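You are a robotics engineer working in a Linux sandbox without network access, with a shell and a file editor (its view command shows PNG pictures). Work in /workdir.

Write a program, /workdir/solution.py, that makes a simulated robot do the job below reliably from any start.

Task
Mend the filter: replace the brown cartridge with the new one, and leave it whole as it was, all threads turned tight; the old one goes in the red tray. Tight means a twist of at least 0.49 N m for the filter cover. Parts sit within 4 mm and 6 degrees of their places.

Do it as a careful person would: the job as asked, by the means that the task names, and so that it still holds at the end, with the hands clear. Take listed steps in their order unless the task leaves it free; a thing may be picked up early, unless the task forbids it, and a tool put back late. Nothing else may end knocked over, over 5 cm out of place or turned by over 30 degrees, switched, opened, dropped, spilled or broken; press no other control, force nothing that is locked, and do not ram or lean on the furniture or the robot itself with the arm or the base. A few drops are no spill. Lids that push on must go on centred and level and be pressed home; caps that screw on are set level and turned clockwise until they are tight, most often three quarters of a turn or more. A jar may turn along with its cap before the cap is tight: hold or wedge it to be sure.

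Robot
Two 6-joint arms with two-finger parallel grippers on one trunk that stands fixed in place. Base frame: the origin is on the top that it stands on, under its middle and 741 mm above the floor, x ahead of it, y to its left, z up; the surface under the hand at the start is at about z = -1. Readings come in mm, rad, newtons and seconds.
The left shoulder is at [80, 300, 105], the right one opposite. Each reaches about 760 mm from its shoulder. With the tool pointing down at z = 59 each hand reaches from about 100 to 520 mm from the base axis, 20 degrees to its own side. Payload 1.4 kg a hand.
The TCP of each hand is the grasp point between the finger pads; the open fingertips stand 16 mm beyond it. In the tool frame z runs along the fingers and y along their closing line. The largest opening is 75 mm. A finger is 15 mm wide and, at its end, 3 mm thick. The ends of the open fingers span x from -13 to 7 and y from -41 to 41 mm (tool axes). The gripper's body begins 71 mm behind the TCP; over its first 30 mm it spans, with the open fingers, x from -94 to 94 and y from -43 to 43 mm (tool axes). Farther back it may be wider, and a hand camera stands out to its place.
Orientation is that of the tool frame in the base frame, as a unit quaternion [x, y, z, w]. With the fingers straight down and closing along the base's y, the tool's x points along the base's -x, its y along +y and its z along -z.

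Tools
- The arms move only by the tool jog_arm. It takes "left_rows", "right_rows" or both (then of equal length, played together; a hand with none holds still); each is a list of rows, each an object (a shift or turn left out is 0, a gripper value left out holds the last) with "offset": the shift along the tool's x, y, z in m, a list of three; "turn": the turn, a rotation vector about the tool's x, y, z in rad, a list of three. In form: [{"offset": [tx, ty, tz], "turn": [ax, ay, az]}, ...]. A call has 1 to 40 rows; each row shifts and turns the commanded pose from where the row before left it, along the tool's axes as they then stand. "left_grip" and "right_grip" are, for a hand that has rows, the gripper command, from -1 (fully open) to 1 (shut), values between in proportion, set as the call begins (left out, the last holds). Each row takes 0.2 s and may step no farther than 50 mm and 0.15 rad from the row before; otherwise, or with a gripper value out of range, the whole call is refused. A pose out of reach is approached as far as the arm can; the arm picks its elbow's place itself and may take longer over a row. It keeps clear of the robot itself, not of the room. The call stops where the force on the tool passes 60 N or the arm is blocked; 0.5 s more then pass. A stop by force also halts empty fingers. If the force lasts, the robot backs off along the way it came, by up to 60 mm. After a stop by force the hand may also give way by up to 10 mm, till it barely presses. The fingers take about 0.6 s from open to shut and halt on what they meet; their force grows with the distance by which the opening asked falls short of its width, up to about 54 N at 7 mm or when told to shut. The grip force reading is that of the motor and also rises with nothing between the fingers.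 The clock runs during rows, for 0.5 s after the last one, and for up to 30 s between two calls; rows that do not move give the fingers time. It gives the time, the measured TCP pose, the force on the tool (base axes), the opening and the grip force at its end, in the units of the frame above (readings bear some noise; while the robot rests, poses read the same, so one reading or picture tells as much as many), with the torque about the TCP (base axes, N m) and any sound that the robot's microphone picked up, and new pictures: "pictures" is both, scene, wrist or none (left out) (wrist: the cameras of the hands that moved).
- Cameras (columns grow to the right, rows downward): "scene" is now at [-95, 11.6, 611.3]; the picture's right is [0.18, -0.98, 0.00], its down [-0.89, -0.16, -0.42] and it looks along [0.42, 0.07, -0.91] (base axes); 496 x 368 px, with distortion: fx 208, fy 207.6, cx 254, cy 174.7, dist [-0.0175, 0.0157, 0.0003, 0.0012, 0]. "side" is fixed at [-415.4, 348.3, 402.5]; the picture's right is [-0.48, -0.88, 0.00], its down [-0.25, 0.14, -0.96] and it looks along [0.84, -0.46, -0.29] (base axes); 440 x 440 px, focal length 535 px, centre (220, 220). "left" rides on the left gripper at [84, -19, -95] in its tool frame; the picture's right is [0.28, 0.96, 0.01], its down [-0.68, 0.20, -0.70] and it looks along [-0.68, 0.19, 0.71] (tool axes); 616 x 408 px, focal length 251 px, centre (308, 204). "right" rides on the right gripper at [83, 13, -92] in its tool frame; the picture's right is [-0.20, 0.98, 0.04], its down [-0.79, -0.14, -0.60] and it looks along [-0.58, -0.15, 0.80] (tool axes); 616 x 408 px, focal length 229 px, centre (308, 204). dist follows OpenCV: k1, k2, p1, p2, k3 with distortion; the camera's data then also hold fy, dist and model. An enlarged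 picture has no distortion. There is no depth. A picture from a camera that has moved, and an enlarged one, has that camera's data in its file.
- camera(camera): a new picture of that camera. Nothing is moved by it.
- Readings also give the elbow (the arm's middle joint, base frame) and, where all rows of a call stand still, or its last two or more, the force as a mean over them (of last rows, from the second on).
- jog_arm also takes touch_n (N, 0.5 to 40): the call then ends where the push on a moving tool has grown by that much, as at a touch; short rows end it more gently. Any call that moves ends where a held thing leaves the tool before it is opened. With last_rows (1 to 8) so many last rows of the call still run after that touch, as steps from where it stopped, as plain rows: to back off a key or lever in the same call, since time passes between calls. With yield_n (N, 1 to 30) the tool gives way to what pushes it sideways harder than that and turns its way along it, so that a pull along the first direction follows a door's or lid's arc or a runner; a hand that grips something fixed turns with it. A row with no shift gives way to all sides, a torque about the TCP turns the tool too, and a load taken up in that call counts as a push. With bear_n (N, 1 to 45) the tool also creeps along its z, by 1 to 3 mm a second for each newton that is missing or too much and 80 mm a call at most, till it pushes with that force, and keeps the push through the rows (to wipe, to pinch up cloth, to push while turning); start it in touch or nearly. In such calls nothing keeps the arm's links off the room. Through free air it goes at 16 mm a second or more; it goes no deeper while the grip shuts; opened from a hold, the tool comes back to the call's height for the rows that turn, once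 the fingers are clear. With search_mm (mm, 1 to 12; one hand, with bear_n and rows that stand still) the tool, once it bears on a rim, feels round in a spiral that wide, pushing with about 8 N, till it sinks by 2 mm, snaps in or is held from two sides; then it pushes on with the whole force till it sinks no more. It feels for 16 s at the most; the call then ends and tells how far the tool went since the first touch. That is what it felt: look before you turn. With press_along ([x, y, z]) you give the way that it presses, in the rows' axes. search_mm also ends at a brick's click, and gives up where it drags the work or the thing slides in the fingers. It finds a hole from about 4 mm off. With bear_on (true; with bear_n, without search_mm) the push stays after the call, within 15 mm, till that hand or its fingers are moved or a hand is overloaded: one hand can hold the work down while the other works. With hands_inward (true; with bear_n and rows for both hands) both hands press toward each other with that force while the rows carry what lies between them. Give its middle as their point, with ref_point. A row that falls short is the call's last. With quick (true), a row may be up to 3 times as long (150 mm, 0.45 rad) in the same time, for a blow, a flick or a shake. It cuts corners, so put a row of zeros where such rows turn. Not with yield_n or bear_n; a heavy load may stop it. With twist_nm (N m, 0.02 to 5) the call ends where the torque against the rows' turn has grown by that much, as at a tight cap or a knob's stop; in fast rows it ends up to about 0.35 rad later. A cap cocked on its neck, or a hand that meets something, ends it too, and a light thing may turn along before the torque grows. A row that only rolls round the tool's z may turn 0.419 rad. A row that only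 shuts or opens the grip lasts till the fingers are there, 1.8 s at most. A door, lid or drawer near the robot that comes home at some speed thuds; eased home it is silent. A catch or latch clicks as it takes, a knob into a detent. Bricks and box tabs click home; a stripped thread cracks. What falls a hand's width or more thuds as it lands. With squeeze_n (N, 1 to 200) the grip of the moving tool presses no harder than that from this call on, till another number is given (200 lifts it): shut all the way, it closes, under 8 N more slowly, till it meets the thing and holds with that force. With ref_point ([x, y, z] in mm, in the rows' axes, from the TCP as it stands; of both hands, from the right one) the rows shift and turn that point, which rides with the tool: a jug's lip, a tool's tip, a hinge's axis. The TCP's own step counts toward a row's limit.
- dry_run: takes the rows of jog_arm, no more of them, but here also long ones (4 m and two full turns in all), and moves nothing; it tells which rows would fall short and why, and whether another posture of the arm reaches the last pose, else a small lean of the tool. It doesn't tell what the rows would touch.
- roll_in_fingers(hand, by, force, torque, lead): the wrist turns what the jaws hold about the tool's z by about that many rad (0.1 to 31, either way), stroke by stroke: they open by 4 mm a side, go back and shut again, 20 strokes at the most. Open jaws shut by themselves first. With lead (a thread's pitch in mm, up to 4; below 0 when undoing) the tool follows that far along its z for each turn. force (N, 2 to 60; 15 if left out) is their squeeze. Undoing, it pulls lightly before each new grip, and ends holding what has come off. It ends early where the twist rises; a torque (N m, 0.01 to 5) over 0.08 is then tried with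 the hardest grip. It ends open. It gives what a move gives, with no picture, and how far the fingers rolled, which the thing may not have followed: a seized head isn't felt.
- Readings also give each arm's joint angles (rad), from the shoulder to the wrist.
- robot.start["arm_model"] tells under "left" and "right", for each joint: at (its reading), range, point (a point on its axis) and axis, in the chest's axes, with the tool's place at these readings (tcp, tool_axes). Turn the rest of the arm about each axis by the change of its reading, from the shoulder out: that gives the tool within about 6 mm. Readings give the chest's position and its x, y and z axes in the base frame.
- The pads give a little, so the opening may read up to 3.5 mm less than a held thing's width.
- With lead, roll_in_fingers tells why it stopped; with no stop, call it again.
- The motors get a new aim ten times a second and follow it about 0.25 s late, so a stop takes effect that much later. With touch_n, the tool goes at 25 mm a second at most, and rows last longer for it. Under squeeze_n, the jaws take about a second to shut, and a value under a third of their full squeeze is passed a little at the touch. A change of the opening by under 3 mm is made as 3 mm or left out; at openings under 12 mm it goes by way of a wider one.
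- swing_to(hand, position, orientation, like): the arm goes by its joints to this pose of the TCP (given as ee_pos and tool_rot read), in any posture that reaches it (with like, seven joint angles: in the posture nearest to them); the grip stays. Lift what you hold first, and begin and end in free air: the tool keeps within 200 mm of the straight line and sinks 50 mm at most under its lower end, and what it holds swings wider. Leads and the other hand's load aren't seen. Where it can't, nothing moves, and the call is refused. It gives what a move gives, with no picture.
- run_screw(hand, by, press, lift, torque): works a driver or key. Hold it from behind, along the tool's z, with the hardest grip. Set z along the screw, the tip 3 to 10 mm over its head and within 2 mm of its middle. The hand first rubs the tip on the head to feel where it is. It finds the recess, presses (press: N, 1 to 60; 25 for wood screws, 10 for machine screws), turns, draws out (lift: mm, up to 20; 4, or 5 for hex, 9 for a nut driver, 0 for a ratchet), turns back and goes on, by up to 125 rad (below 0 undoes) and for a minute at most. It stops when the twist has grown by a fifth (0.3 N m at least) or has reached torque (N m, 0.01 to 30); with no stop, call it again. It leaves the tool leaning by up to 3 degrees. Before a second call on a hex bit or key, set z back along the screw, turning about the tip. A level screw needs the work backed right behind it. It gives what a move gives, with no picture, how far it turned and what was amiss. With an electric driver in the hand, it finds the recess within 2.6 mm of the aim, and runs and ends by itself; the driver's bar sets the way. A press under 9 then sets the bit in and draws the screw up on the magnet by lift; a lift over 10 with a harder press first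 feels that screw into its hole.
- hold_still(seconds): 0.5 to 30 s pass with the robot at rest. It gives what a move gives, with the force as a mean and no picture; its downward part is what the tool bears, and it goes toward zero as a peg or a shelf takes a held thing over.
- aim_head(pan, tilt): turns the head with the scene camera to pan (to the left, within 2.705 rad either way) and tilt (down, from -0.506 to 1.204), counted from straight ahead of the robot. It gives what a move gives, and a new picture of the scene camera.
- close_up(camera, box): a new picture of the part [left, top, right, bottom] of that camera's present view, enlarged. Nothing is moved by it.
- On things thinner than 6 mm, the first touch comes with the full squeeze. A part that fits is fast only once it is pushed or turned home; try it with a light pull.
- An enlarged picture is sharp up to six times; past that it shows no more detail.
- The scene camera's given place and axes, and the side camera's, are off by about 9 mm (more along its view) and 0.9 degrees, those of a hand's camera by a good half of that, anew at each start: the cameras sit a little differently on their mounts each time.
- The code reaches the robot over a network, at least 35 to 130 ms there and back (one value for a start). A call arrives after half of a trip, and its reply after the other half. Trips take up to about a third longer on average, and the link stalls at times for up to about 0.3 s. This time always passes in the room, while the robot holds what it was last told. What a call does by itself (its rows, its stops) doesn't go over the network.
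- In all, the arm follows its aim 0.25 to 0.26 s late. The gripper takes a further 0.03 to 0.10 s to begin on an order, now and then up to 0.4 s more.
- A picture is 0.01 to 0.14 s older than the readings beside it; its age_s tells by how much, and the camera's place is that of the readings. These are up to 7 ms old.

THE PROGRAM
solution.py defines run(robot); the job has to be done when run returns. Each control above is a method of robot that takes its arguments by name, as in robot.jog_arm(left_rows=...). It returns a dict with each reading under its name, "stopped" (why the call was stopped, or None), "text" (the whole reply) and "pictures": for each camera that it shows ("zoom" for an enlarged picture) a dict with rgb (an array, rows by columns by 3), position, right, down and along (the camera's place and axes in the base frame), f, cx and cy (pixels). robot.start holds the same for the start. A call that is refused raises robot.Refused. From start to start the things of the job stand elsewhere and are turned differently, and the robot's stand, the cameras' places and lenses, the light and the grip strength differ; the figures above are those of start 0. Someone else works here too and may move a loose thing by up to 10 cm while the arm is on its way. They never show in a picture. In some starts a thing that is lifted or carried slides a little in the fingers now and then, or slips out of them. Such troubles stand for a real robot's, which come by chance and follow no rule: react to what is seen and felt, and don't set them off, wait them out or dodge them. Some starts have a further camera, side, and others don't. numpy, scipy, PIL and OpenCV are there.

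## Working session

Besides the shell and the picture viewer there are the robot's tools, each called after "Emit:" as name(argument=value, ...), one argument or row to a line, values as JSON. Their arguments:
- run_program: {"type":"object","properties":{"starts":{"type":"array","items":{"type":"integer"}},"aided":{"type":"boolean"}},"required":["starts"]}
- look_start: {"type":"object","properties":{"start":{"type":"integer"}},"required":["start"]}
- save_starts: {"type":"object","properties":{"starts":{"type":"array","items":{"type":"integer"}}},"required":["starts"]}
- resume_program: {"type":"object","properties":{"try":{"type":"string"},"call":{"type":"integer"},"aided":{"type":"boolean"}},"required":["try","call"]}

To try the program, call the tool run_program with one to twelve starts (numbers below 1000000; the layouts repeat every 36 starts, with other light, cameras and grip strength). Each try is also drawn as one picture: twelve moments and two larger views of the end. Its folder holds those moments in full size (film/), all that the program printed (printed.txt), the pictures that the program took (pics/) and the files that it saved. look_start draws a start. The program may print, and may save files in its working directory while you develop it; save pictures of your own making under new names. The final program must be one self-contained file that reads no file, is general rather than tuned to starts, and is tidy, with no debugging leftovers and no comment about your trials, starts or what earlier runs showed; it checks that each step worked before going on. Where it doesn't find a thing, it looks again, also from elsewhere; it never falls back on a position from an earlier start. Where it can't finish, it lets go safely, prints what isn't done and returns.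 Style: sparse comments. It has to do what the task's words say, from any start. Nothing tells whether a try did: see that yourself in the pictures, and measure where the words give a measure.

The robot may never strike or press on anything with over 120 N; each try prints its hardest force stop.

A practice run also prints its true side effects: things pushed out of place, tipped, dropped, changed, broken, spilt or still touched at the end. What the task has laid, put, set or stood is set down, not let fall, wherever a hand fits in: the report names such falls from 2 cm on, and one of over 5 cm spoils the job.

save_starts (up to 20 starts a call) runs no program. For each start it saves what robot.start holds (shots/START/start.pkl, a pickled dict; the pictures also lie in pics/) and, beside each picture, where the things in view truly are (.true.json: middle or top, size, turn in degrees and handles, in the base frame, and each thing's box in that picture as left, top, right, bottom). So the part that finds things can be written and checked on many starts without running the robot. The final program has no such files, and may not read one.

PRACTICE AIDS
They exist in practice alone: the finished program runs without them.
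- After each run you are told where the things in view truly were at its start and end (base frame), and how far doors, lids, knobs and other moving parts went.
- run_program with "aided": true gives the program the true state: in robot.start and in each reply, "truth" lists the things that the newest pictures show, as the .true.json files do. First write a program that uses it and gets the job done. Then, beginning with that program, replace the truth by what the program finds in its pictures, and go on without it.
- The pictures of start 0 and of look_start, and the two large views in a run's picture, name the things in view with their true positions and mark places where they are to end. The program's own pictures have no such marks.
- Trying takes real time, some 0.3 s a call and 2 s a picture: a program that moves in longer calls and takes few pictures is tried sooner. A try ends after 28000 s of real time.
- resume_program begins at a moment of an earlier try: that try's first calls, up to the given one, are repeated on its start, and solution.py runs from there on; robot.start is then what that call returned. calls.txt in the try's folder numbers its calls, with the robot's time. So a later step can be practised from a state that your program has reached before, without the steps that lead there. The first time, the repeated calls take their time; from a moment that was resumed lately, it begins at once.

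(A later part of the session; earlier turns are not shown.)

```bash
cd /workdir && cat src/a_geometry.py src/b_vision.py
```

```text
"""Replaces the cartridge of the water filter."""
import itertools

import cv2
import numpy as np
from scipy import ndimage
from scipy.sparse.csgraph import dijkstra
from scipy.spatial import ConvexHull
from scipy.spatial.transform import Rotation

UP = np.array([0.0, 0.0, 1.0])
DEG = np.pi / 180


# ---------------------------------------------------------------- geometry (mm, rad)

def norm(a):
    return np.linalg.norm(a, axis=-1)


def dot(a, b):
    return np.sum(a * b, axis=-1)


def unit(a):
    return a / (norm(a)[..., None] + 1e-12)


def rot(vector):
    return Rotation.from_rotvec(np.reshape(vector, (-1, 3))).as_matrix().reshape(np.shape(vector) + (3,))


def rotvec(R):
    return Rotation.from_matrix(np.array(R)).as_rotvec()


def about(axis, angle):
    return rot(np.multiply.outer(angle, axis))


def apply(R, vector):
    return (R @ vector[..., None])[..., 0]


def angle_about(axis, a, b):
    return np.arctan2(dot(axis, np.cross(a, b)), dot(a, b) - dot(axis, a) * dot(axis, b))


def bearing(vector):
    return np.arctan2(vector[..., 1], vector[..., 0])


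def wrap(angle, period=2 * np.pi):
    return (angle + period / 2) % period - period / 2


def aim(azimuth, lean):
    """Tool axes with the fingers leaning from straight down toward azimuth, closing level."""
    return about(UP, azimuth) @ about([0, -1, 0], lean) @ np.diag([-1.0, 1.0, -1.0])


def grid(*axes):
    return np.stack(np.meshgrid(*axes, indexing="ij"), axis=-1).reshape(-1, len(axes)).astype(float)


class Pose:
    """A rigid placement, or an array of them."""

    def __init__(self, p=(0, 0, 0), R=np.eye(3)):
        shape = np.broadcast_shapes(np.shape(p)[:-1], np.shape(R)[:-2])
        self.p, self.R = np.zeros(shape + (3,)) + p, np.zeros(shape + (3, 3)) + R

    def __matmul__(self, other):
        return Pose(self.p + apply(self.R, other.p), self.R @ other.R)

    def __call__(self, points):
        return points @ self.R.swapaxes(-1, -2) + (self.p if np.ndim(points) == 1 else self.p[..., None, :])

    def __getitem__(self, k):
        return Pose(self.p[k], self.R[k])

    def __len__(self):
        return len(self.p)

    @property
    def axis(self):
        return self.R[..., 2]

    @property
    def yaw(self):
        return bearing(self.R[..., 0])

    @property
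    def tilt(self):
        return np.arccos(np.clip(self.R[..., 2, 2], -1, 1))

    def inverse(self):
        back = self.R.swapaxes(-1, -2)
        return Pose(-apply(back, self.p), back)

    def shifted(self, d):
        return Pose(self.p + d, self.R)

    def raised(self, height):
        return self.shifted(np.multiply.outer(height, UP))

    def turned(self, vector, centre):
        R = rot(vector)
        return Pose(centre + apply(R, self.p - centre), R @ self.R)

    def step_to(self, other, pivot=(0, 0, 0)):
        return np.r_[other(pivot) - self(pivot), rotvec(other.R @ self.R.T)]


class Chain:
    """Kinematics of one arm: a vertical joint, three parallel ones and two that cross at the wrist."""

    def __init__(self, start, hand):
        model = start["arm_model"][hand]
        chest = Pose(start["chest position"], np.transpose(start["chest axes"]))
        real = norm(model["axis"]) > 0.5
        self.home = np.array(model["at"])[real]
        self.low, self.high = np.array(model["range"])[real].T
        self.points = chest(np.array(model["point"])[real])
        self.axes = unit(np.array(model["axis"])[real]) @ chest.R.T
        self.tool = chest @ Pose(model["tcp"], rot(rotvec(np.transpose(model["tool_axes"]))))
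        self.points[4:] = self.points[5] + self.axes[5] * dot(self.axes[5], self.points[4] - self.points[5])

    def links(self, q):
        turns = (Pose().turned(np.multiply.outer(q[..., j] - self.home[j], self.axes[j]), self.points[j]) for j in range(6))
        return list(itertools.accumulate(turns, Pose.__matmul__))

    def forward(self, q):
        return self.links(q)[-1] @ self.tool

    def inverse(self, pose):
        (foot, shoulder, elbow, pitch, wrist, _), (upright, side, _, _, across, roll) = self.points, self.axes
        move = pose @ self.tool.inverse()
        swing = angle_about(upright, wrist - foot, move(wrist) - foot)
        move = Pose().turned(np.multiply.outer(-swing, upright), foot) @ move
        bend = angle_about(side, roll, move.R @ roll)
        rest = about(side, -bend) @ move.R
        wave = angle_about(across, roll, rest @ roll)
        twist = angle_about(roll, across, about(across, -wave) @ rest @ across)
        reach = move(wrist) - about(side, bend) @ (wrist - pitch) - shoulder
        upper, fore = elbow - shoulder, pitch - elbow
        cos = (dot(reach, reach) - upper @ upper - fore @ fore) / (2 * norm(upper) * norm(fore))
        fold = np.arccos(np.clip(cos, -1, 1)) - angle_about(side, upper, fore)
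        lift = angle_about(side, upper + about(side, fold) @ fore, reach)
        fold = np.where(np.abs(cos) < 0.995, fold, -np.pi)
        return self.home + np.stack([swing, lift, fold, wrap(bend - lift - fold + 1.5) - 1.5, wave, twist], axis=-1)

    def margin(self, q):
        return np.minimum(q - self.low, self.high - q).min(axis=-1)


# ---------------------------------------------------------------- matching solids to pictures

def squash(x):
    return 0.5 + 0.5 * np.tanh(x)


def camera_pose(picture):
    return Pose(picture["position"], rot(rotvec(np.column_stack([picture[k] for k in ("right", "down", "along")]))))


class View:
    """An undistorted picture, its camera, and how well each pixel matches each paint."""

    def __init__(self, name, picture, grey=None):
        rgb = np.asarray(picture["rgb"])
        self.name, self.size = name, np.array(rgb.shape[1::-1])
        self.pose = self.told = camera_pose(picture)
        self.f, self.centre = float(picture["f"]), np.array([picture["cx"], picture["cy"]], float) - 0.5
        if picture.get("dist") is not None:
            ideal = np.array([[self.f, 0, self.centre[0]], [0, self.f, self.centre[1]], [0, 0, 1]])
            real = ideal.copy()
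            real[1, 1] = picture.get("fy", self.f)
            maps = cv2.initUndistortRectifyMap(real, np.array(picture["dist"], float), None, ideal, rgb.shape[1::-1], cv2.CV_32FC1)
            rgb = cv2.remap(rgb, *maps, cv2.INTER_LINEAR, borderMode=cv2.BORDER_REPLICATE)
        self.rgb = cv2.GaussianBlur(rgb.astype(np.float32), (0, 0), 0.7) + 4
        self.robot_depth = np.full(rgb.shape[:2], 5000, np.float32)
        self.fingers = []
        self.grey = self.table_colour() if grey is None else grey
        self.maps = self.classify()

    def table_colour(self):
        uv = self.project(grid(range(20, 480, 8), range(-480, 480, 8), [0]))
        colours = self.sample(self.rgb, uv[self.inside(uv)])
        tint = colours.max(axis=1) / colours.min(axis=1)
        colours = colours[tint <= max(1.45, np.percentile(tint, 25))]
        return np.median(colours / colours.mean(axis=1, keepdims=True), axis=0) * np.median(colours)

    def classify(self):
        r, g, b = np.log(self.rgb / self.grey).transpose(2, 0, 1)
        light = np.log(self.rgb.mean(axis=2) / self.grey.mean())
        tint = squash((np.hypot(r - g, g - b) - 0.22) / 0.07)
        return {
            "light": light,
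            "tint": tint,
            "blue": squash((b - r - 0.42) / 0.25),
            "yellow": squash((g - b - 0.45) / 0.2) * squash((g - b - 1.5 * (r - g)) / 0.2) * squash((r - g - 0.08) / 0.08),
            "brown": squash((r - g - 0.2) / 0.1) * squash((2 * (r - g) - (g - b)) / 0.2) * squash((0.8 - (r - g)) / 0.15),
            "red": squash((r - g - 0.3) / 0.15),
            "white": (light - 0.6 * tint) / 0.25,
            "dark": (-light - 0.4 * tint) / 0.5,
        }

    def project(self, points):
        local = (points - self.pose.p) @ self.pose.R
        return self.centre + self.f * local[..., :2] / np.maximum(local[..., 2:], 1.0)

    def depth(self, points):
        return np.maximum((points - self.pose.p) @ self.pose.axis, 1.0)

    def scale(self, points):
        return self.f / self.depth(points)

    def inside(self, uv, border=3):
        return np.all((uv >= border) & (uv <= self.size - 1 - border), axis=-1)

    def shows(self, points):
        uv = self.project(points)
        return self.inside(uv) & (self.depth(points) < self.sample(self.robot_depth, uv))

    @staticmethod
    def sample(image, uv):
        if uv.size == 0:
            return np.zeros(uv.shape[:-1] + image.shape[2:], np.float32)
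        places = uv.reshape(-1, uv.shape[-2], 2).astype(np.float32)
        return cv2.remap(image, places, None, cv2.INTER_LINEAR, borderMode=cv2.BORDER_REPLICATE).reshape(uv.shape[:-1] + image.shape[2:])

    def mask(self, balls):
        depth = self.depth(balls[:, :3])
        for k in np.argsort(-depth)[:np.sum(depth > 60)]:
            centre = np.round(self.project(balls[k, :3])).astype(int).tolist()
            cv2.circle(self.robot_depth, centre, int(self.f * balls[k, 3] / depth[k]) + 1, depth[k], -1)


class Lathe:
    """A solid of revolution. The profile (r, z) runs out along the bottom, up, and in along the top.

    bore: the corners that show as the rim of a dark hole.
    """

    def __init__(self, profile, paint, bore=()):
        self.profile, self.paint, self.bore = np.array(profile, float), paint, bore
        self.step = np.roll(self.profile, -1, axis=0) - self.profile
        self.normal = unit(self.step[:, ::-1] * [1, -1])

    def raised(self, height):
        return Lathe(self.profile + [0, height], self.paint, self.bore)

    def contour(self, eye, gap):
        """Yields points, tangents and outward directions of the outline seen from eye."""
        def spin(rz, phi):
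            return np.stack(np.broadcast_arrays(rz[..., 0] * np.cos(phi), rz[..., 0] * np.sin(phi), rz[..., 1]), axis=-1)

        radial = np.array([1.0, 0.0])
        for k, (corner, step, normal) in enumerate(zip(self.profile, self.step, self.normal)):
            before = self.normal[k - 1]
            if corner[0] > 0 and before @ step < 0:
                phi = np.linspace(0, 2 * np.pi, int(2 * np.pi * corner[0] / gap) + 4, endpoint=False)
                points, out = spin(corner, phi), spin(before + normal, phi)
                facing = [dot(spin(n, phi), eye - points) > 0 for n in (before, normal)]
                keep = facing[0] != facing[1]
                if k in self.bore:
                    keep, out = facing[int(abs(normal[1]) > abs(before[1]))], spin(-radial, phi)
                yield points[keep], spin(radial, phi + np.pi / 2)[keep], out[keep]
            if normal[0] > 0.05:
                cos = (corner[0] - normal[1] * (eye[2] - corner[1]) / normal[0]) / (norm(eye[:2]) + 1e-9)
                if abs(cos) < 1:
                    n = int(norm(step) / gap) + 1
                    along = corner + np.outer((np.arange(n) + 0.5) / n, step)
                    for side in (-1, 1):
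                        phi = np.full(n, bearing(eye) + side * np.arccos(cos))
                        yield spin(along, phi), spin(unit(step), phi), spin(normal, phi)

    def hits(self, points, rays, near, far):
        """Which rays meet the solid at a distance between near and far."""
        (nr, nz), level = self.normal.T, dot(self.normal, self.profile)
        pz, dz = level - nz * points[:, 2:], -nz * rays[:, 2:]
        pp, pd, dd = (dot(a[:, :2], b[:, :2])[:, None] for a, b in ((points, points), (points, rays), (rays, rays)))
        a, b, c = nr ** 2 * dd - dz ** 2, nr ** 2 * pd - pz * dz, nr ** 2 * pp - pz ** 2
        a = np.where(np.abs(a) < 1e-12, 1e-12, a)
        square = np.where(np.abs(nr) < 1e-6, 0, b * b - a * c)
        met = np.zeros(len(points), bool)
        for sign in (-1, 1):
            t = (-b + sign * np.sqrt(np.maximum(square, 0))) / a
            radius = np.sqrt(np.maximum(pp + 2 * t * pd + t * t * dd, 0))
            rz = np.stack([radius, points[:, 2:] + t * rays[:, 2:]], axis=-1) - self.profile
            share = dot(rz, self.step) / dot(self.step, self.step)
            on = (square >= 0) & (share >= 0) & (share <= 1) & (np.abs(dot(rz, self.normal)) < 0.01)
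            met |= np.any(on & (t > near) & (t < np.reshape(far, (-1, 1))), axis=1)
        return met


class Hull:
    """A convex solid, grown by a rounding radius."""

    def __init__(self, corners, paint, radius=0.0):
        self.corners, self.paint, self.radius = np.array(corners, float), paint, radius
        hull = ConvexHull(self.corners)
        self.planes = hull.equations
        self.edges = np.array([(*np.delete(face, i), k, other) for k, face in enumerate(hull.simplices)
                               for i, other in enumerate(hull.neighbors[k]) if k < other])

    def raised(self, height):
        return Hull(self.corners + height * UP, self.paint, self.radius)

    def contour(self, eye, gap):
        facing = self.planes @ np.r_[eye, 1] > self.radius
        i, j, face, other = self.edges[facing[self.edges[:, 2]] != facing[self.edges[:, 3]]].T
        step = self.corners[j] - self.corners[i]
        out = unit(np.cross(step, eye - self.corners[i]))
        out *= np.sign(dot(out, self.planes[face, :3] + self.planes[other, :3]))[:, None]
        for corner, step, out in zip(self.corners[i], step, out):
            n = int(norm(step) / gap) + 1
            points = corner + np.outer((np.arange(n) + 0.5) / n, step) + self.radius * out
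            yield points, np.tile(unit(step), (n, 1)), np.tile(out, (n, 1))

    def hits(self, points, rays, near, far):
        rate = rays @ self.planes[:, :3].T
        rate = np.where(np.abs(rate) < 1e-9, 1e-9, rate)
        t = (0.55 * self.radius - points @ self.planes[:, :3].T - self.planes[:, 3]) / rate
        enter, leave = np.where(rate < 0, t, -np.inf).max(axis=1), np.where(rate > 0, t, np.inf).min(axis=1)
        return np.maximum(enter, near) < np.minimum(leave, far)


class Outline:
    """The outline of some solids at a pose in one view, less what they and other solids hide."""

    def __init__(self, view, solids, pose, others=(), gap=2.0):
        eye = pose.inverse()(view.pose.p)
        pieces = [(*piece, np.full(len(piece[0]), solid.paint)) for solid in solids for piece in solid.contour(eye, gap)]
        points, tangent, out, paint = map(np.concatenate, zip(*pieces))
        points, tangent, out = pose(points), tangent @ pose.R.T, out @ pose.R.T
        sight, far = unit(view.pose.p - points), norm(view.pose.p - points)
        seen, plain = np.ones(len(points), bool), np.zeros(len(points), bool)
        for group, at in [(solids, pose), *others, *((group, view.pose @ at) for group, at in view.fingers)]:
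            local, rays = at.inverse()(points + 0.05 * out), sight @ at.R
            for solid in group:
                seen &= ~solid.hits(local, rays, 0.7, far)
                alike = seen & (paint == solid.paint)
                plain[alike] |= solid.hits(local[alike], -rays[alike], 0.7, 400)
        seen &= ~(plain & (paint == "dark"))
        uv = view.project(points)
        normal = unit(view.project(points + 0.1 * tangent) - uv)[:, ::-1] * [1, -1]
        normal *= np.sign(dot(normal, view.project(points + 0.1 * out) - uv))[:, None]
        self.view, self.points, self.uv, self.normal = view, points[seen], uv[seen], normal[seen]
        self.paint, self.plain = paint[seen], plain[seen]

    def contrast(self, uv, reach):
        """How much the picture on both sides of these spots looks like this outline (up to 1)."""
        maps, score = self.view.maps, np.zeros(uv.shape[:-1], np.float32)
        for paint in np.unique(self.paint):
            k = self.paint == paint
            sides = uv[..., k, :] - reach * self.normal[k], uv[..., k, :] + reach * self.normal[k]
            inner, outer = (View.sample(maps[paint], side) for side in sides)
            if paint == "dark":
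                score[..., k] = np.tanh(inner - outer)
            elif paint == "white":
                step = np.tanh(inner - outer)
                score[..., k] = np.maximum(step, -0.5 * step) * squash(inner + 2.5)
            else:
                shade = np.subtract(*(View.sample(maps["light"], side) for side in sides))
                shade = 0.6 * np.minimum(inner, outer) * np.tanh(np.abs(shade) / 0.2)
                score[..., k] = inner - outer + shade * np.where(self.plain[k], 1, 0.4)
        return score

    def scores(self, shifts, reach_mm):
        if len(self.points) < 10:
            return np.zeros(len(shifts))
        view, points = self.view, self.points + shifts[:, None]
        shown = view.shows(points)
        score = self.contrast(view.project(points), max(1.2, reach_mm * view.scale(self.points.mean(axis=0))))
        return (score * shown).sum(axis=1) / np.maximum(shown.sum(axis=1), 0.75 * len(self.points))

    def edges(self, reach):
        """The distance along each normal to the best edge within reach pixels, and its strength."""
        d = np.arange(-np.ceil(reach) - 0.5, np.ceil(reach) + 1, 0.5)
        line = self.uv + d[:, None, None] * self.normal
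        side = self.normal[:, ::-1] * [1, -1]
        inner, outer = (sum(View.sample(self.view.rgb, line + a * self.normal + s * side) for s in (-1, 0, 1)) for a in (-0.7, 0.7))
        slope, match = norm(outer - inner), self.contrast(line[1:-1], 2)
        low, mid, high = slope[:-2], slope[1:-1], slope[2:]
        worth = (mid > low) * (mid >= high) * match * np.sqrt(mid) * np.exp(-0.7 * (d[1:-1, None] / reach) ** 2)
        best = worth.argmax(axis=0), np.arange(len(self.points))
        low, mid, high = low[best], mid[best], high[best]
        offset = d[1:-1][best[0]] + 0.25 * np.clip((high - low) / (2 * mid - low - high + 1e-6), -1, 1)
        return offset, np.clip(match[best], 0, 1) * (worth[best] > 0)


class Fit:
    """The pose near a guess at which solids match the edges in some views.

    doubt: the standard deviations of the guess: level shift, height, tilt and turn, the last two about the pivot.
    quality is the share of the visible outline that lies on fitting edges, length is that part in mm.
    """

    def __init__(self, views, solids, guess, doubt, pivot, others=()):
        level, height, tilt, turn = np.maximum(doubt, 1e-4)
        spread = np.diag(np.square([level, level, height, tilt, tilt, turn]))
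        spread[3:, 3:] += turn ** 2 * np.outer(guess.axis, guess.axis)
        prior = np.linalg.inv(spread)
        outlines = [Outline(view, solids, guess, others, 5.0) for view in views]
        self.pose = guess.shifted(self.best_shift(outlines, 3 * np.array([level, level, height])))
        self.quality, self.length, self.information = 0.0, 0.0, np.zeros((6, 6))
        reach_mm = 6.0
        for _ in range(16):
            centre = self.pose(pivot)
            rows = [self.measure(Outline(view, solids, self.pose, others), centre, reach_mm) for view in views]
            slopes, offset, weight, agreed = map(np.concatenate, zip(*rows))
            self.quality, self.length = agreed.sum() / max(len(agreed), 30), 2.0 * agreed.sum()
            self.information = (slopes.T * weight) @ slopes
            step = np.linalg.solve(self.information + prior, slopes.T @ (weight * offset) - prior @ guess.step_to(self.pose, pivot))
            self.pose = self.pose.turned(step[3:], centre).shifted(step[:3])
            if norm(step[:3]) + 60 * norm(step[3:]) < 0.2 * reach_mm:
                if reach_mm < 1.5:
                    break
                reach_mm *= 0.6

    @staticmethod
    def best_shift(outlines, span):
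        best, scale = np.zeros(3), span + 1
        for step in (7.0, 3.0):
            shifts = best + grid(*(np.arange(-(s // step), s // step + 1) * step for s in span))
            score = sum(outline.scores(shifts, 0.6 * step) for outline in outlines)
            best, span = shifts[np.argmax(score - 0.04 * norm(shifts / scale) ** 2)], np.minimum(span, 1.3 * step)
        return best

    @staticmethod
    def measure(outline, centre, reach_mm):
        view, points = outline.view, outline.points
        reach = np.clip(reach_mm * view.scale(centre), 2, 20)
        offset, strength = outline.edges(reach)
        slope = np.stack([dot(view.project(points + 0.1 * e) - outline.uv, outline.normal) / 0.1 for e in np.eye(3)], axis=1)
        noise = max(0.6, 0.25 * reach)
        weight = np.minimum(strength / 0.5, 1) / (1 + (offset / noise) ** 2) ** 2 / 2.4 ** 2
        rows = np.hstack([slope, np.cross(points - centre, slope)]), offset, weight, (strength > 0.12) & (np.abs(offset) < 2 * noise)
        shown = view.shows(points)
        return [row[shown] for row in rows]


def best_spin(views, solids, pose, others=()):
    spun = pose @ Pose(R=about(UP, np.arange(0, 180, 7.5) * DEG))
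    scores = [sum(Outline(view, solids, one, others, 3.0).scores(np.zeros((1, 3)), 2.5)[0] for view in views) for one in spun]
    return spun[int(np.argmax(scores))]


def candidates(view, solids, rests):
    """Yields the rests, shifted over the table, that match well: best first, and well apart."""
    shifts = grid(np.arange(-37.5, 40, 5), np.arange(-37.5, 40, 5), [0])
    found = []
    for rest in rests:
        for block in grid([120, 360, 600], range(-360, 361, 240), [0]):
            outline = Outline(view, solids, rest.shifted(block), gap=7.0)
            for tile in grid([-80, 0, 80], [-80, 0, 80], [0]):
                found.append((outline.scores(tile + shifts[::3], 8).max(), rest.shifted(block + tile)))
    tiles, found = sorted(found, key=lambda entry: -entry[0])[:60], []
    for _, pose in tiles:
        scores = Outline(view, solids, pose, gap=6.0).scores(shifts, 4)
        found.append((scores.max(), pose.shifted(shifts[scores.argmax()])))
    given = []
    for score, pose in sorted(found, key=lambda entry: -entry[0]):
        if score > 0.1 and all(norm(pose.p - other.p) > 25 for other in given):
            given.append(pose)
            yield pose
```

```bash
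cd /workdir && cat src/c_parts.py src/d_survey.py src/e_arm.py
```

```text
# ---------------------------------------------------------------- the things

CARTRIDGE_SEAT = 20.0
PLUG_SEAT = 115.0
COVER_SHUT, COVER_LOOSE = 30.5, 40.5
TRAY_FLOOR = 4.0
PITCH = 4.0


def box(x, y, low, high):
    return grid([-x, x], [-y, y], [low, high])


def rings(*profile):
    circle = about(UP, np.arange(12) * 30 * DEG)[..., 0]
    return np.vstack([1.03 * r * circle + z * UP for r, z in profile])


def rounded_square(half, radius, z):
    quarter, arc = (grid(range(4), np.linspace(0, 1, 4)) * np.pi / 2).T
    return (np.sqrt(2) * (half - radius) * about(UP, quarter + np.pi / 4) + radius * about(UP, quarter + arc))[..., 0] + z * UP


def raised(solids, height):
    return [solid.raised(height) for solid in solids]


def spins(stop, step):
    return Pose(R=about(UP, np.arange(0, stop, step) * DEG))


def tipped(height, tilt, stop, step):
    return list(spins(stop, step) @ Pose(height * UP, about([0, 1, 0], tilt * DEG)))


def holds(tip_height, leans):
    """Tool poses in a part's frame with the lowest corners of the fingers at that height, close to its axis."""
    lean = np.array(leans) * DEG
    corner = aim(0.0, lean) @ [6, 0, 16]
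    return Pose(tip_height * UP - corner * [0.8, 0, 1], aim(0.0, lean))


def finger_solids(width):
    levels = [(-5.5, 6.1, 2.8, 16), (-27.5, 7, 7.15, -11.7), (-45, 8, 16.3, -36)]
    solids = []
    for side in (-1, 1):
        cuts = [[(x, side * (width / 2 + y), z) for x, y in ((a, 0), (b, 0), (b, t), (a, t / 2))] for a, b, t, z in levels]
        solids += [Hull(cuts[0] + cuts[1], "dark"), Hull(cuts[1] + cuts[2], "dark")]
    return solids


PALM = [Hull(grid([-60, 9], [-70, 70], [-75, -34]), "none")]
PLATE = [Hull(box(79, 61, 1, 5), "dark", 1)]
SOCKET = [Lathe([(0, 6), (56, 6), (56, 24), (52.3, 30), (42.6, 30), (42.6, 41.8), (41.2, 44.4), (34.4, 44.4), (34.4, 20), (0, 20)], "blue")]
COLLAR = [Lathe([(43, 0), (49.1, 0), (49.1, 18.5), (43, 30), (36, 30), (36, 21.5), (43, 13.5)], "blue")]
CAP = [Lathe([(0, 135), (41, 135), (41, 137), (38, 140), (0, 140)], "blue")]
HANDLE = [Hull(box(26.75, 5, 142, 158.8), "blue", 3)]


class Thing:
    """Something on the table. Its frame lies in the middle of its foot."""

    fallen = ()

    def __init__(self, name, solids, corners, upright=(Pose(),)):
        self.name, self.solids, self.corners, self.upright = name, solids, corners, list(upright)
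        self.planes = np.unique(ConvexHull(corners).equations.round(4), axis=0)
        self.middle = corners[:, 2].max() / 2 * UP
        self.radius, self.extent = norm(corners[:, :2]).max(), norm(corners - self.middle).max()
        self.pose = None

    def gap(self, points):
        normals = self.pose.R @ self.planes[:, :3].T
        return ((points - self.pose.p) @ normals + self.planes[:, 3]).max(axis=-1)


class Cartridge(Thing):
    fallen = tipped(27.5, 90, 180, 12)
    holds, best_lean, squeeze, weight = holds(88, [25, 35, 45, 55, 65, 75]), 45 * DEG, 45, 0.7
    sides = [(end @ spin, 55.0) for end in (Pose(), Pose(125 * UP, np.diag([1, -1, -1]))) for spin in spins(360, 15)]

    def __init__(self, name, paint, bore=()):
        tube = Lathe([(14, 0), (27.5, 0), (27.5, 125), (14, 125)], paint, bore)
        super().__init__(name, [tube], rings(*((27.5, z) for z in np.linspace(0, 125, 4))))


class Plug(Thing):
    fallen = tipped(3.8, 25, 360, 45)
    holds, best_lean, squeeze, weight = holds(15.5, [25, 35, 45]), 35 * DEG, 30, 0.1
    sides = [(spin, 18.0) for spin in spins(360, 15)]

    def __init__(self):
        profile = [(0, 0), (9, 0), (13, 10), (30, 10), (30, 13), (9, 13), (9, 27), (0, 27)]
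        super().__init__("guide plug", [Lathe(profile, "yellow")], rings((9, 0), (30, 11.5), (9, 27)))


class Cover(Thing):
    fallen = tipped(50, 94, 360, 10)
    holds, best_lean, squeeze, weight = holds(144, [40, 45, 50, 55, 60, 65]), 52 * DEG, 200, 2.0
    sides = list(zip(spins(360, 90), [16.0, 59.5] * 2))

    def __init__(self):
        super().__init__("cover", COLLAR + CAP + HANDLE, rings((49, 0), (49, 20), (44, 60), (42, 100), (41, 138), (30, 162)))


class Base(Thing):
    def __init__(self):
        super().__init__("filter", PLATE + SOCKET, np.vstack([box(80, 62, 0, 6), box(80, 6, 0, 22), rings((55, 28), (42, 44))]))


class Tray(Thing):
    def __init__(self):
        shell = Hull(np.vstack([rounded_square(71, 20, 0), rounded_square(80, 20, 35)]), "red")
        super().__init__("red tray", [shell], box(80, 80, 0, 35), spins(90, 10))


class Leaflet(Thing):
    def __init__(self):
        face = np.vstack([grid([-92, -89], [-211, 211], [0]), grid([52, 55], [-211, 211], [267])])
        stand = np.vstack([face, box(96, 211, 0, 3), grid([75], [-211, 211], [267])])
        super().__init__("leaflet", [Hull(face, "white")], stand, Pose(R=about(UP, np.arange(-45, 46, 5) * DEG)))


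class Mast(Thing):
    def __init__(self):
        super().__init__("mast", [], np.vstack([rings((52, 0), (45, 100)), rings((25, 560)) - [160, 0, 0]]))
        self.pose = Pose()


# ---------------------------------------------------------------- calibration

class Survey:
    """A Kalman filter for the place of the filter and the errors of the joint readings and camera mounts."""

    BASE = slice(0, 4)
    JOINTS = {"left": slice(4, 10), "right": slice(10, 16)}
    MOUNT = {"left": slice(16, 22), "right": slice(22, 28), "scene": slice(28, 34)}

    def __init__(self, start):
        self.chains = {hand: Chain(start, hand) for hand in self.JOINTS}
        self.mounts = {hand: tool_reading(start, hand).inverse() @ camera_pose(start["pictures"][hand]) for hand in self.JOINTS}
        joints, mount = np.array([0.8, 0.8, 0.7, 1.6, 1.3, 2.3]) * DEG, [5, 5, 5] + [0.5 * DEG] * 3
        self.scale = np.r_[50, 50, 8, 0.2, joints, joints, mount, mount, 8, 8, 14, [0.8 * DEG] * 3]
        self.state, self.spread = np.zeros(34), np.diag(self.scale ** 2)

    def offsets(self, hand):
        return self.state[self.JOINTS[hand]]

    def base(self, state):
        return Pose(state[:3], about(UP, state[3]))

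    def tool(self, view, state):
        chain = self.chains[view.name]
        return chain.forward(chain.inverse(view.told @ self.mounts[view.name].inverse()) + state[self.JOINTS[view.name]])

    def camera(self, view, state):
        error = state[self.MOUNT[view.name]]
        told = self.tool(view, state) @ self.mounts[view.name] if view.name in self.mounts else view.told
        return told @ Pose(error[:3], rot(error[3:]))

    def drift(self, hand, travel):
        k = self.JOINTS[hand]
        self.spread[k, k] += np.eye(6) * min(travel, 1.0) * (0.1 * DEG) ** 2

    def linearised(self, view, place, seen, pivot, state):
        def miss(x):
            return seen.step_to(view.pose @ self.camera(view, x).inverse() @ place(x), pivot)

        now = miss(state)
        return now, np.column_stack([(miss(state + step) - now) / step.sum() for step in np.diag(self.scale / 100)])

    def doubt(self, view, place, pivot):
        slopes = self.linearised(view, place, place(self.state), pivot, self.state)[1]
        spread = np.sqrt(np.diag(slopes @ self.spread @ slopes.T))
        return np.array([spread[:2].max(), spread[2], spread[3:5].max(), spread[5]]) + [2, 2, 0.01, 0.01]

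    def update(self, view, place, fit, pivot, play=np.zeros(6)):
        """Learns from a fit of something whose pose is place(state), give or take its play."""
        noise = np.diag(np.square(np.r_[0.5, 0.5, 0.5, 0.004, 0.004, 0.004] + play))
        weight = np.linalg.solve(np.eye(6) + fit.information @ noise, fit.information)
        prior, state = np.linalg.inv(self.spread), self.state
        for _ in range(2):
            miss, slopes = self.linearised(view, place, fit.pose, pivot, state)
            self.spread = np.linalg.inv(prior + slopes.T @ weight @ slopes)
            state = state - self.spread @ (slopes.T @ weight @ miss + prior @ (state - self.state))
        self.state, before = state, view.pose
        view.pose = self.camera(view, state)
        return view.pose @ before.inverse() @ fit.pose


# ---------------------------------------------------------------- moving an arm

class Trouble(Exception):
    """A step did not work out."""


def tool_reading(readings, hand):
    return Pose(readings[hand + "_ee_pos"], Rotation.from_quat(readings[hand + "_tool_rot"]).as_matrix())


def beads(a, b, radius, end_radius=None):
    ends = np.r_[a, radius], np.r_[b, end_radius or radius]
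    return np.linspace(*ends, int(norm(ends[1] - ends[0]) / max(1.2 * radius, 18)) + 2)


def carried(pose, balls):
    centres = pose(balls[:, :3])
    return np.concatenate([centres, np.broadcast_to(balls[:, 3:], centres.shape[:-1] + (1,))], axis=-1)


def between(balls, others):
    square = dot(balls[..., :3], balls[..., :3])[..., None] - 2 * balls[..., :3] @ others[:, :3].T + dot(others[:, :3], others[:, :3])
    return (np.sqrt(np.abs(square)) - others[:, 3] - balls[..., 3:]).min(axis=(-1, -2))


class Link:
    def __init__(self, robot):
        self.robot, self.readings = robot, dict(robot.start)

    def call(self, name, **arguments):
        try:
            reply = getattr(self.robot, name)(**arguments)
        except self.robot.Refused as refusal:
            raise Trouble(f"{name} was refused: {refusal}") from refusal
        self.readings.update(reply)
        return reply


class Arm:
    """One arm, in corrected joint angles. Its commands lead by the joints' friction and sag."""

    FRICTION = np.array([0.5, 0.8, 1.25, 1.45, 1.0, 0.85]) * DEG
    STIFFNESS = np.array([75, 75, 75, 10, 10, 10]) * 1000.0
    LEVERS = np.array([350, 350, 300, 200, 170, 120])
    OPEN = 75.0

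    def __init__(self, hand, link, survey):
        self.hand, self.link, self.survey, self.chain = hand, link, survey, survey.chains[hand]
        self.foot, self.lens = self.chain.points[0], survey.mounts[hand]
        self.command, self.in_step = tool_reading(link.readings, hand), True
        self.drag, self.trim = np.zeros(6), np.zeros(6)
        self.load = self.grip = None
        foot, shoulder, elbow, pitch, wrist = self.chain.points[:5]
        crest = elbow + 55 * np.cross(unit(pitch - elbow), self.chain.axes[1])
        motor = wrist - 55 * self.chain.axes[4] * np.sign(self.chain.axes[4] @ self.chain.tool.R[:, 0])
        self.limbs = [beads(foot - 25 * UP, shoulder, 46), beads(shoulder, elbow, 40, 46), beads(crest, pitch, 42, 38), beads(wrist, motor, 38)]
        self.rest = self.chain.inverse(Pose(self.foot * [1, 1, 0] + [240, 0, 300], aim(0.0, 55 * DEG)))

    def reading(self, name):
        return self.link.readings[f"{self.hand}_{name}"]

    @property
    def width(self):
        return self.reading("gripper_width")

    @property
    def joints(self):
        return self.chain.inverse(tool_reading(self.link.readings, self.hand)) + self.survey.offsets(self.hand)

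    @property
    def pose(self):
        return self.chain.forward(self.joints)

    def heading(self, point):
        return bearing(point - self.foot)

    def slack(self, q):
        """How far these postures are from the joint limits and from singular ones (rad)."""
        chain = self.chain
        reach = norm((chain.links(q)[3](chain.points[4]) - self.foot)[..., :2])
        limits = np.minimum(chain.margin(q) - 0.02, chain.margin(q - self.survey.offsets(self.hand)) - 0.04)
        return np.min([limits, (reach - 60) / 300, np.sin(q[..., 4]) - 0.3, (q[..., 2] - 0.55) / 2], axis=0)

    def hand_balls(self, width):
        camera = self.lens([0, 0, -13])
        balls = [beads((-44, 0, -95), (-44, 0, -135), 32), beads((-15, 0, -130), camera, 9), [np.r_[camera, 22]],
                 beads((-14, -26, -78), (-14, 26, -78), 20), beads((-72, -22, -88), (-72, 22, -88), 26)]
        for side in (-1, 1):
            y = side * (width / 2 + 2)
            balls += [beads((3, y, 13), (-5, y + 16 * side, -54), 3, 16), beads((-3, y, 13), (-40, y + 6 * side, -40), 3, 10),
                      beads((-50, y + 12 * side, -54), (-80, y + 14 * side, -60), 15)]
        return np.vstack(balls)

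    def balls(self, q, width=None):
        """Balls that cover the base, the three links and the hand."""
        links = self.chain.links(q)
        hand = carried(links[5] @ self.chain.tool, self.hand_balls(width or self.width))
        return [carried(link, limb) for link, limb in zip(links, self.limbs)] + [hand]

    def sag(self, q):
        if self.load is None:
            return self.trim
        rise = (self.chain.forward(q + 1e-3 * np.eye(6)).p[:, 2] - self.chain.forward(q).p[2]) / 1e-3
        return self.trim + self.load.weight * rise / self.STIFFNESS

    def resync(self):
        self.command, self.in_step, self.drag = tool_reading(self.link.readings, self.hand), True, np.zeros(6)
        self.link.call("swing_to", hand=self.hand, position=list(self.reading("ee_pos")),
                       orientation=list(self.reading("tool_rot")), like=list(self.reading("joint angles")))

    def jog(self, aims, still=1, **options):
        """Moves the command through these joint angles. Returns why it stopped early, if it did."""
        rows = []
        for q in aims:
            goal = self.chain.forward(q - self.survey.offsets(self.hand))
            step = self.command.inverse() @ goal
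            turn = rotvec(step.R)
            n = int(max(norm(step.p) / 48, norm(turn) / 0.145)) + 1
            rows += [{"offset": (step.p @ rot(turn * k / n) / n / 1000).tolist(), "turn": (turn / n).tolist()} for k in range(n)]
            self.command = goal
        rows += [{}] * still
        for k in range(0, len(rows), 40):
            self.in_step = False
            reply = self.link.call("jog_arm", **{self.hand + "_rows": rows[k:k + 40]}, **options)
            if reply["stopped"] or "out of reach" in reply["text"]:
                return reply["stopped"] or "out of reach"
            self.in_step = True
        return None

    def follow(self, waypoints, pace, free=True, **options):
        """Goes through joint waypoints at up to pace mm a row. In free air, it learns from where it ends."""
        if not self.in_step:
            self.resync()
        corners = np.vstack([self.joints, waypoints])
        along = np.r_[0, np.cumsum(norm(np.diff(corners, axis=0) * self.LEVERS) + 1e-6)]
        eased = along[-1] * (1 - np.cos(np.linspace(0, np.pi, int(1.3 * along[-1] / pace) + 2))) / 2
        path = np.column_stack([np.interp(eased, along, column) for column in corners.T])
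        aims = []
        for q, step in zip(path[1:], np.diff(path, axis=0)):
            self.drag = np.clip(self.drag + step / (0.12 * DEG), -1, 1)
            aims.append(q + self.sag(q) + self.drag * self.FRICTION)
        self.survey.drift(self.hand, along[-1] / 300)
        stopped = self.jog(aims, **options)
        if self.load is not None and self.width < 0.5 * self.load.sides[0][1]:
            raise Trouble(f"the {self.load.name} slipped out of the {self.hand} hand")
        if stopped and free:
            raise Trouble(f"the {self.hand} arm was stopped: {stopped}")
        if free:
            self.trim = np.clip(self.trim + 0.7 * (path[-1] - self.joints), -1.5 * self.FRICTION, 1.5 * self.FRICTION)
        return stopped

    def move(self, goal, pace=12, free=True, **options):
        start = self.pose
        step = np.outer(np.linspace(0, 1, 7)[1:], start.step_to(goal))
        q = self.chain.inverse(start.turned(step[:, 3:], start.p).shifted(step[:, :3]))
        if self.slack(q).min() < min(self.slack(self.joints), 0) - 0.03:
            raise Trouble(f"the {self.hand} arm cannot reach that far")
        return self.follow(q, pace, free, **options)

    def settle(self, goal, tolerance=1.2):
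        for _ in range(4):
            miss = self.pose.step_to(goal)
            if norm(miss[:3]) < tolerance and norm(miss[3:]) < 0.4 * DEG * tolerance:
                break
            self.move(goal)

    def relax(self):
        if not self.in_step:
            self.resync()
        self.drag, self.trim = np.zeros(6), np.zeros(6)
        self.jog([self.joints], still=0)

    def fingers(self, width, squeeze=200):
        if not self.in_step:
            self.resync()
        self.jog([], still=3, squeeze_n=squeeze, **{self.hand + "_grip": 1 - 2 * min(width / self.OPEN, 1)})
```

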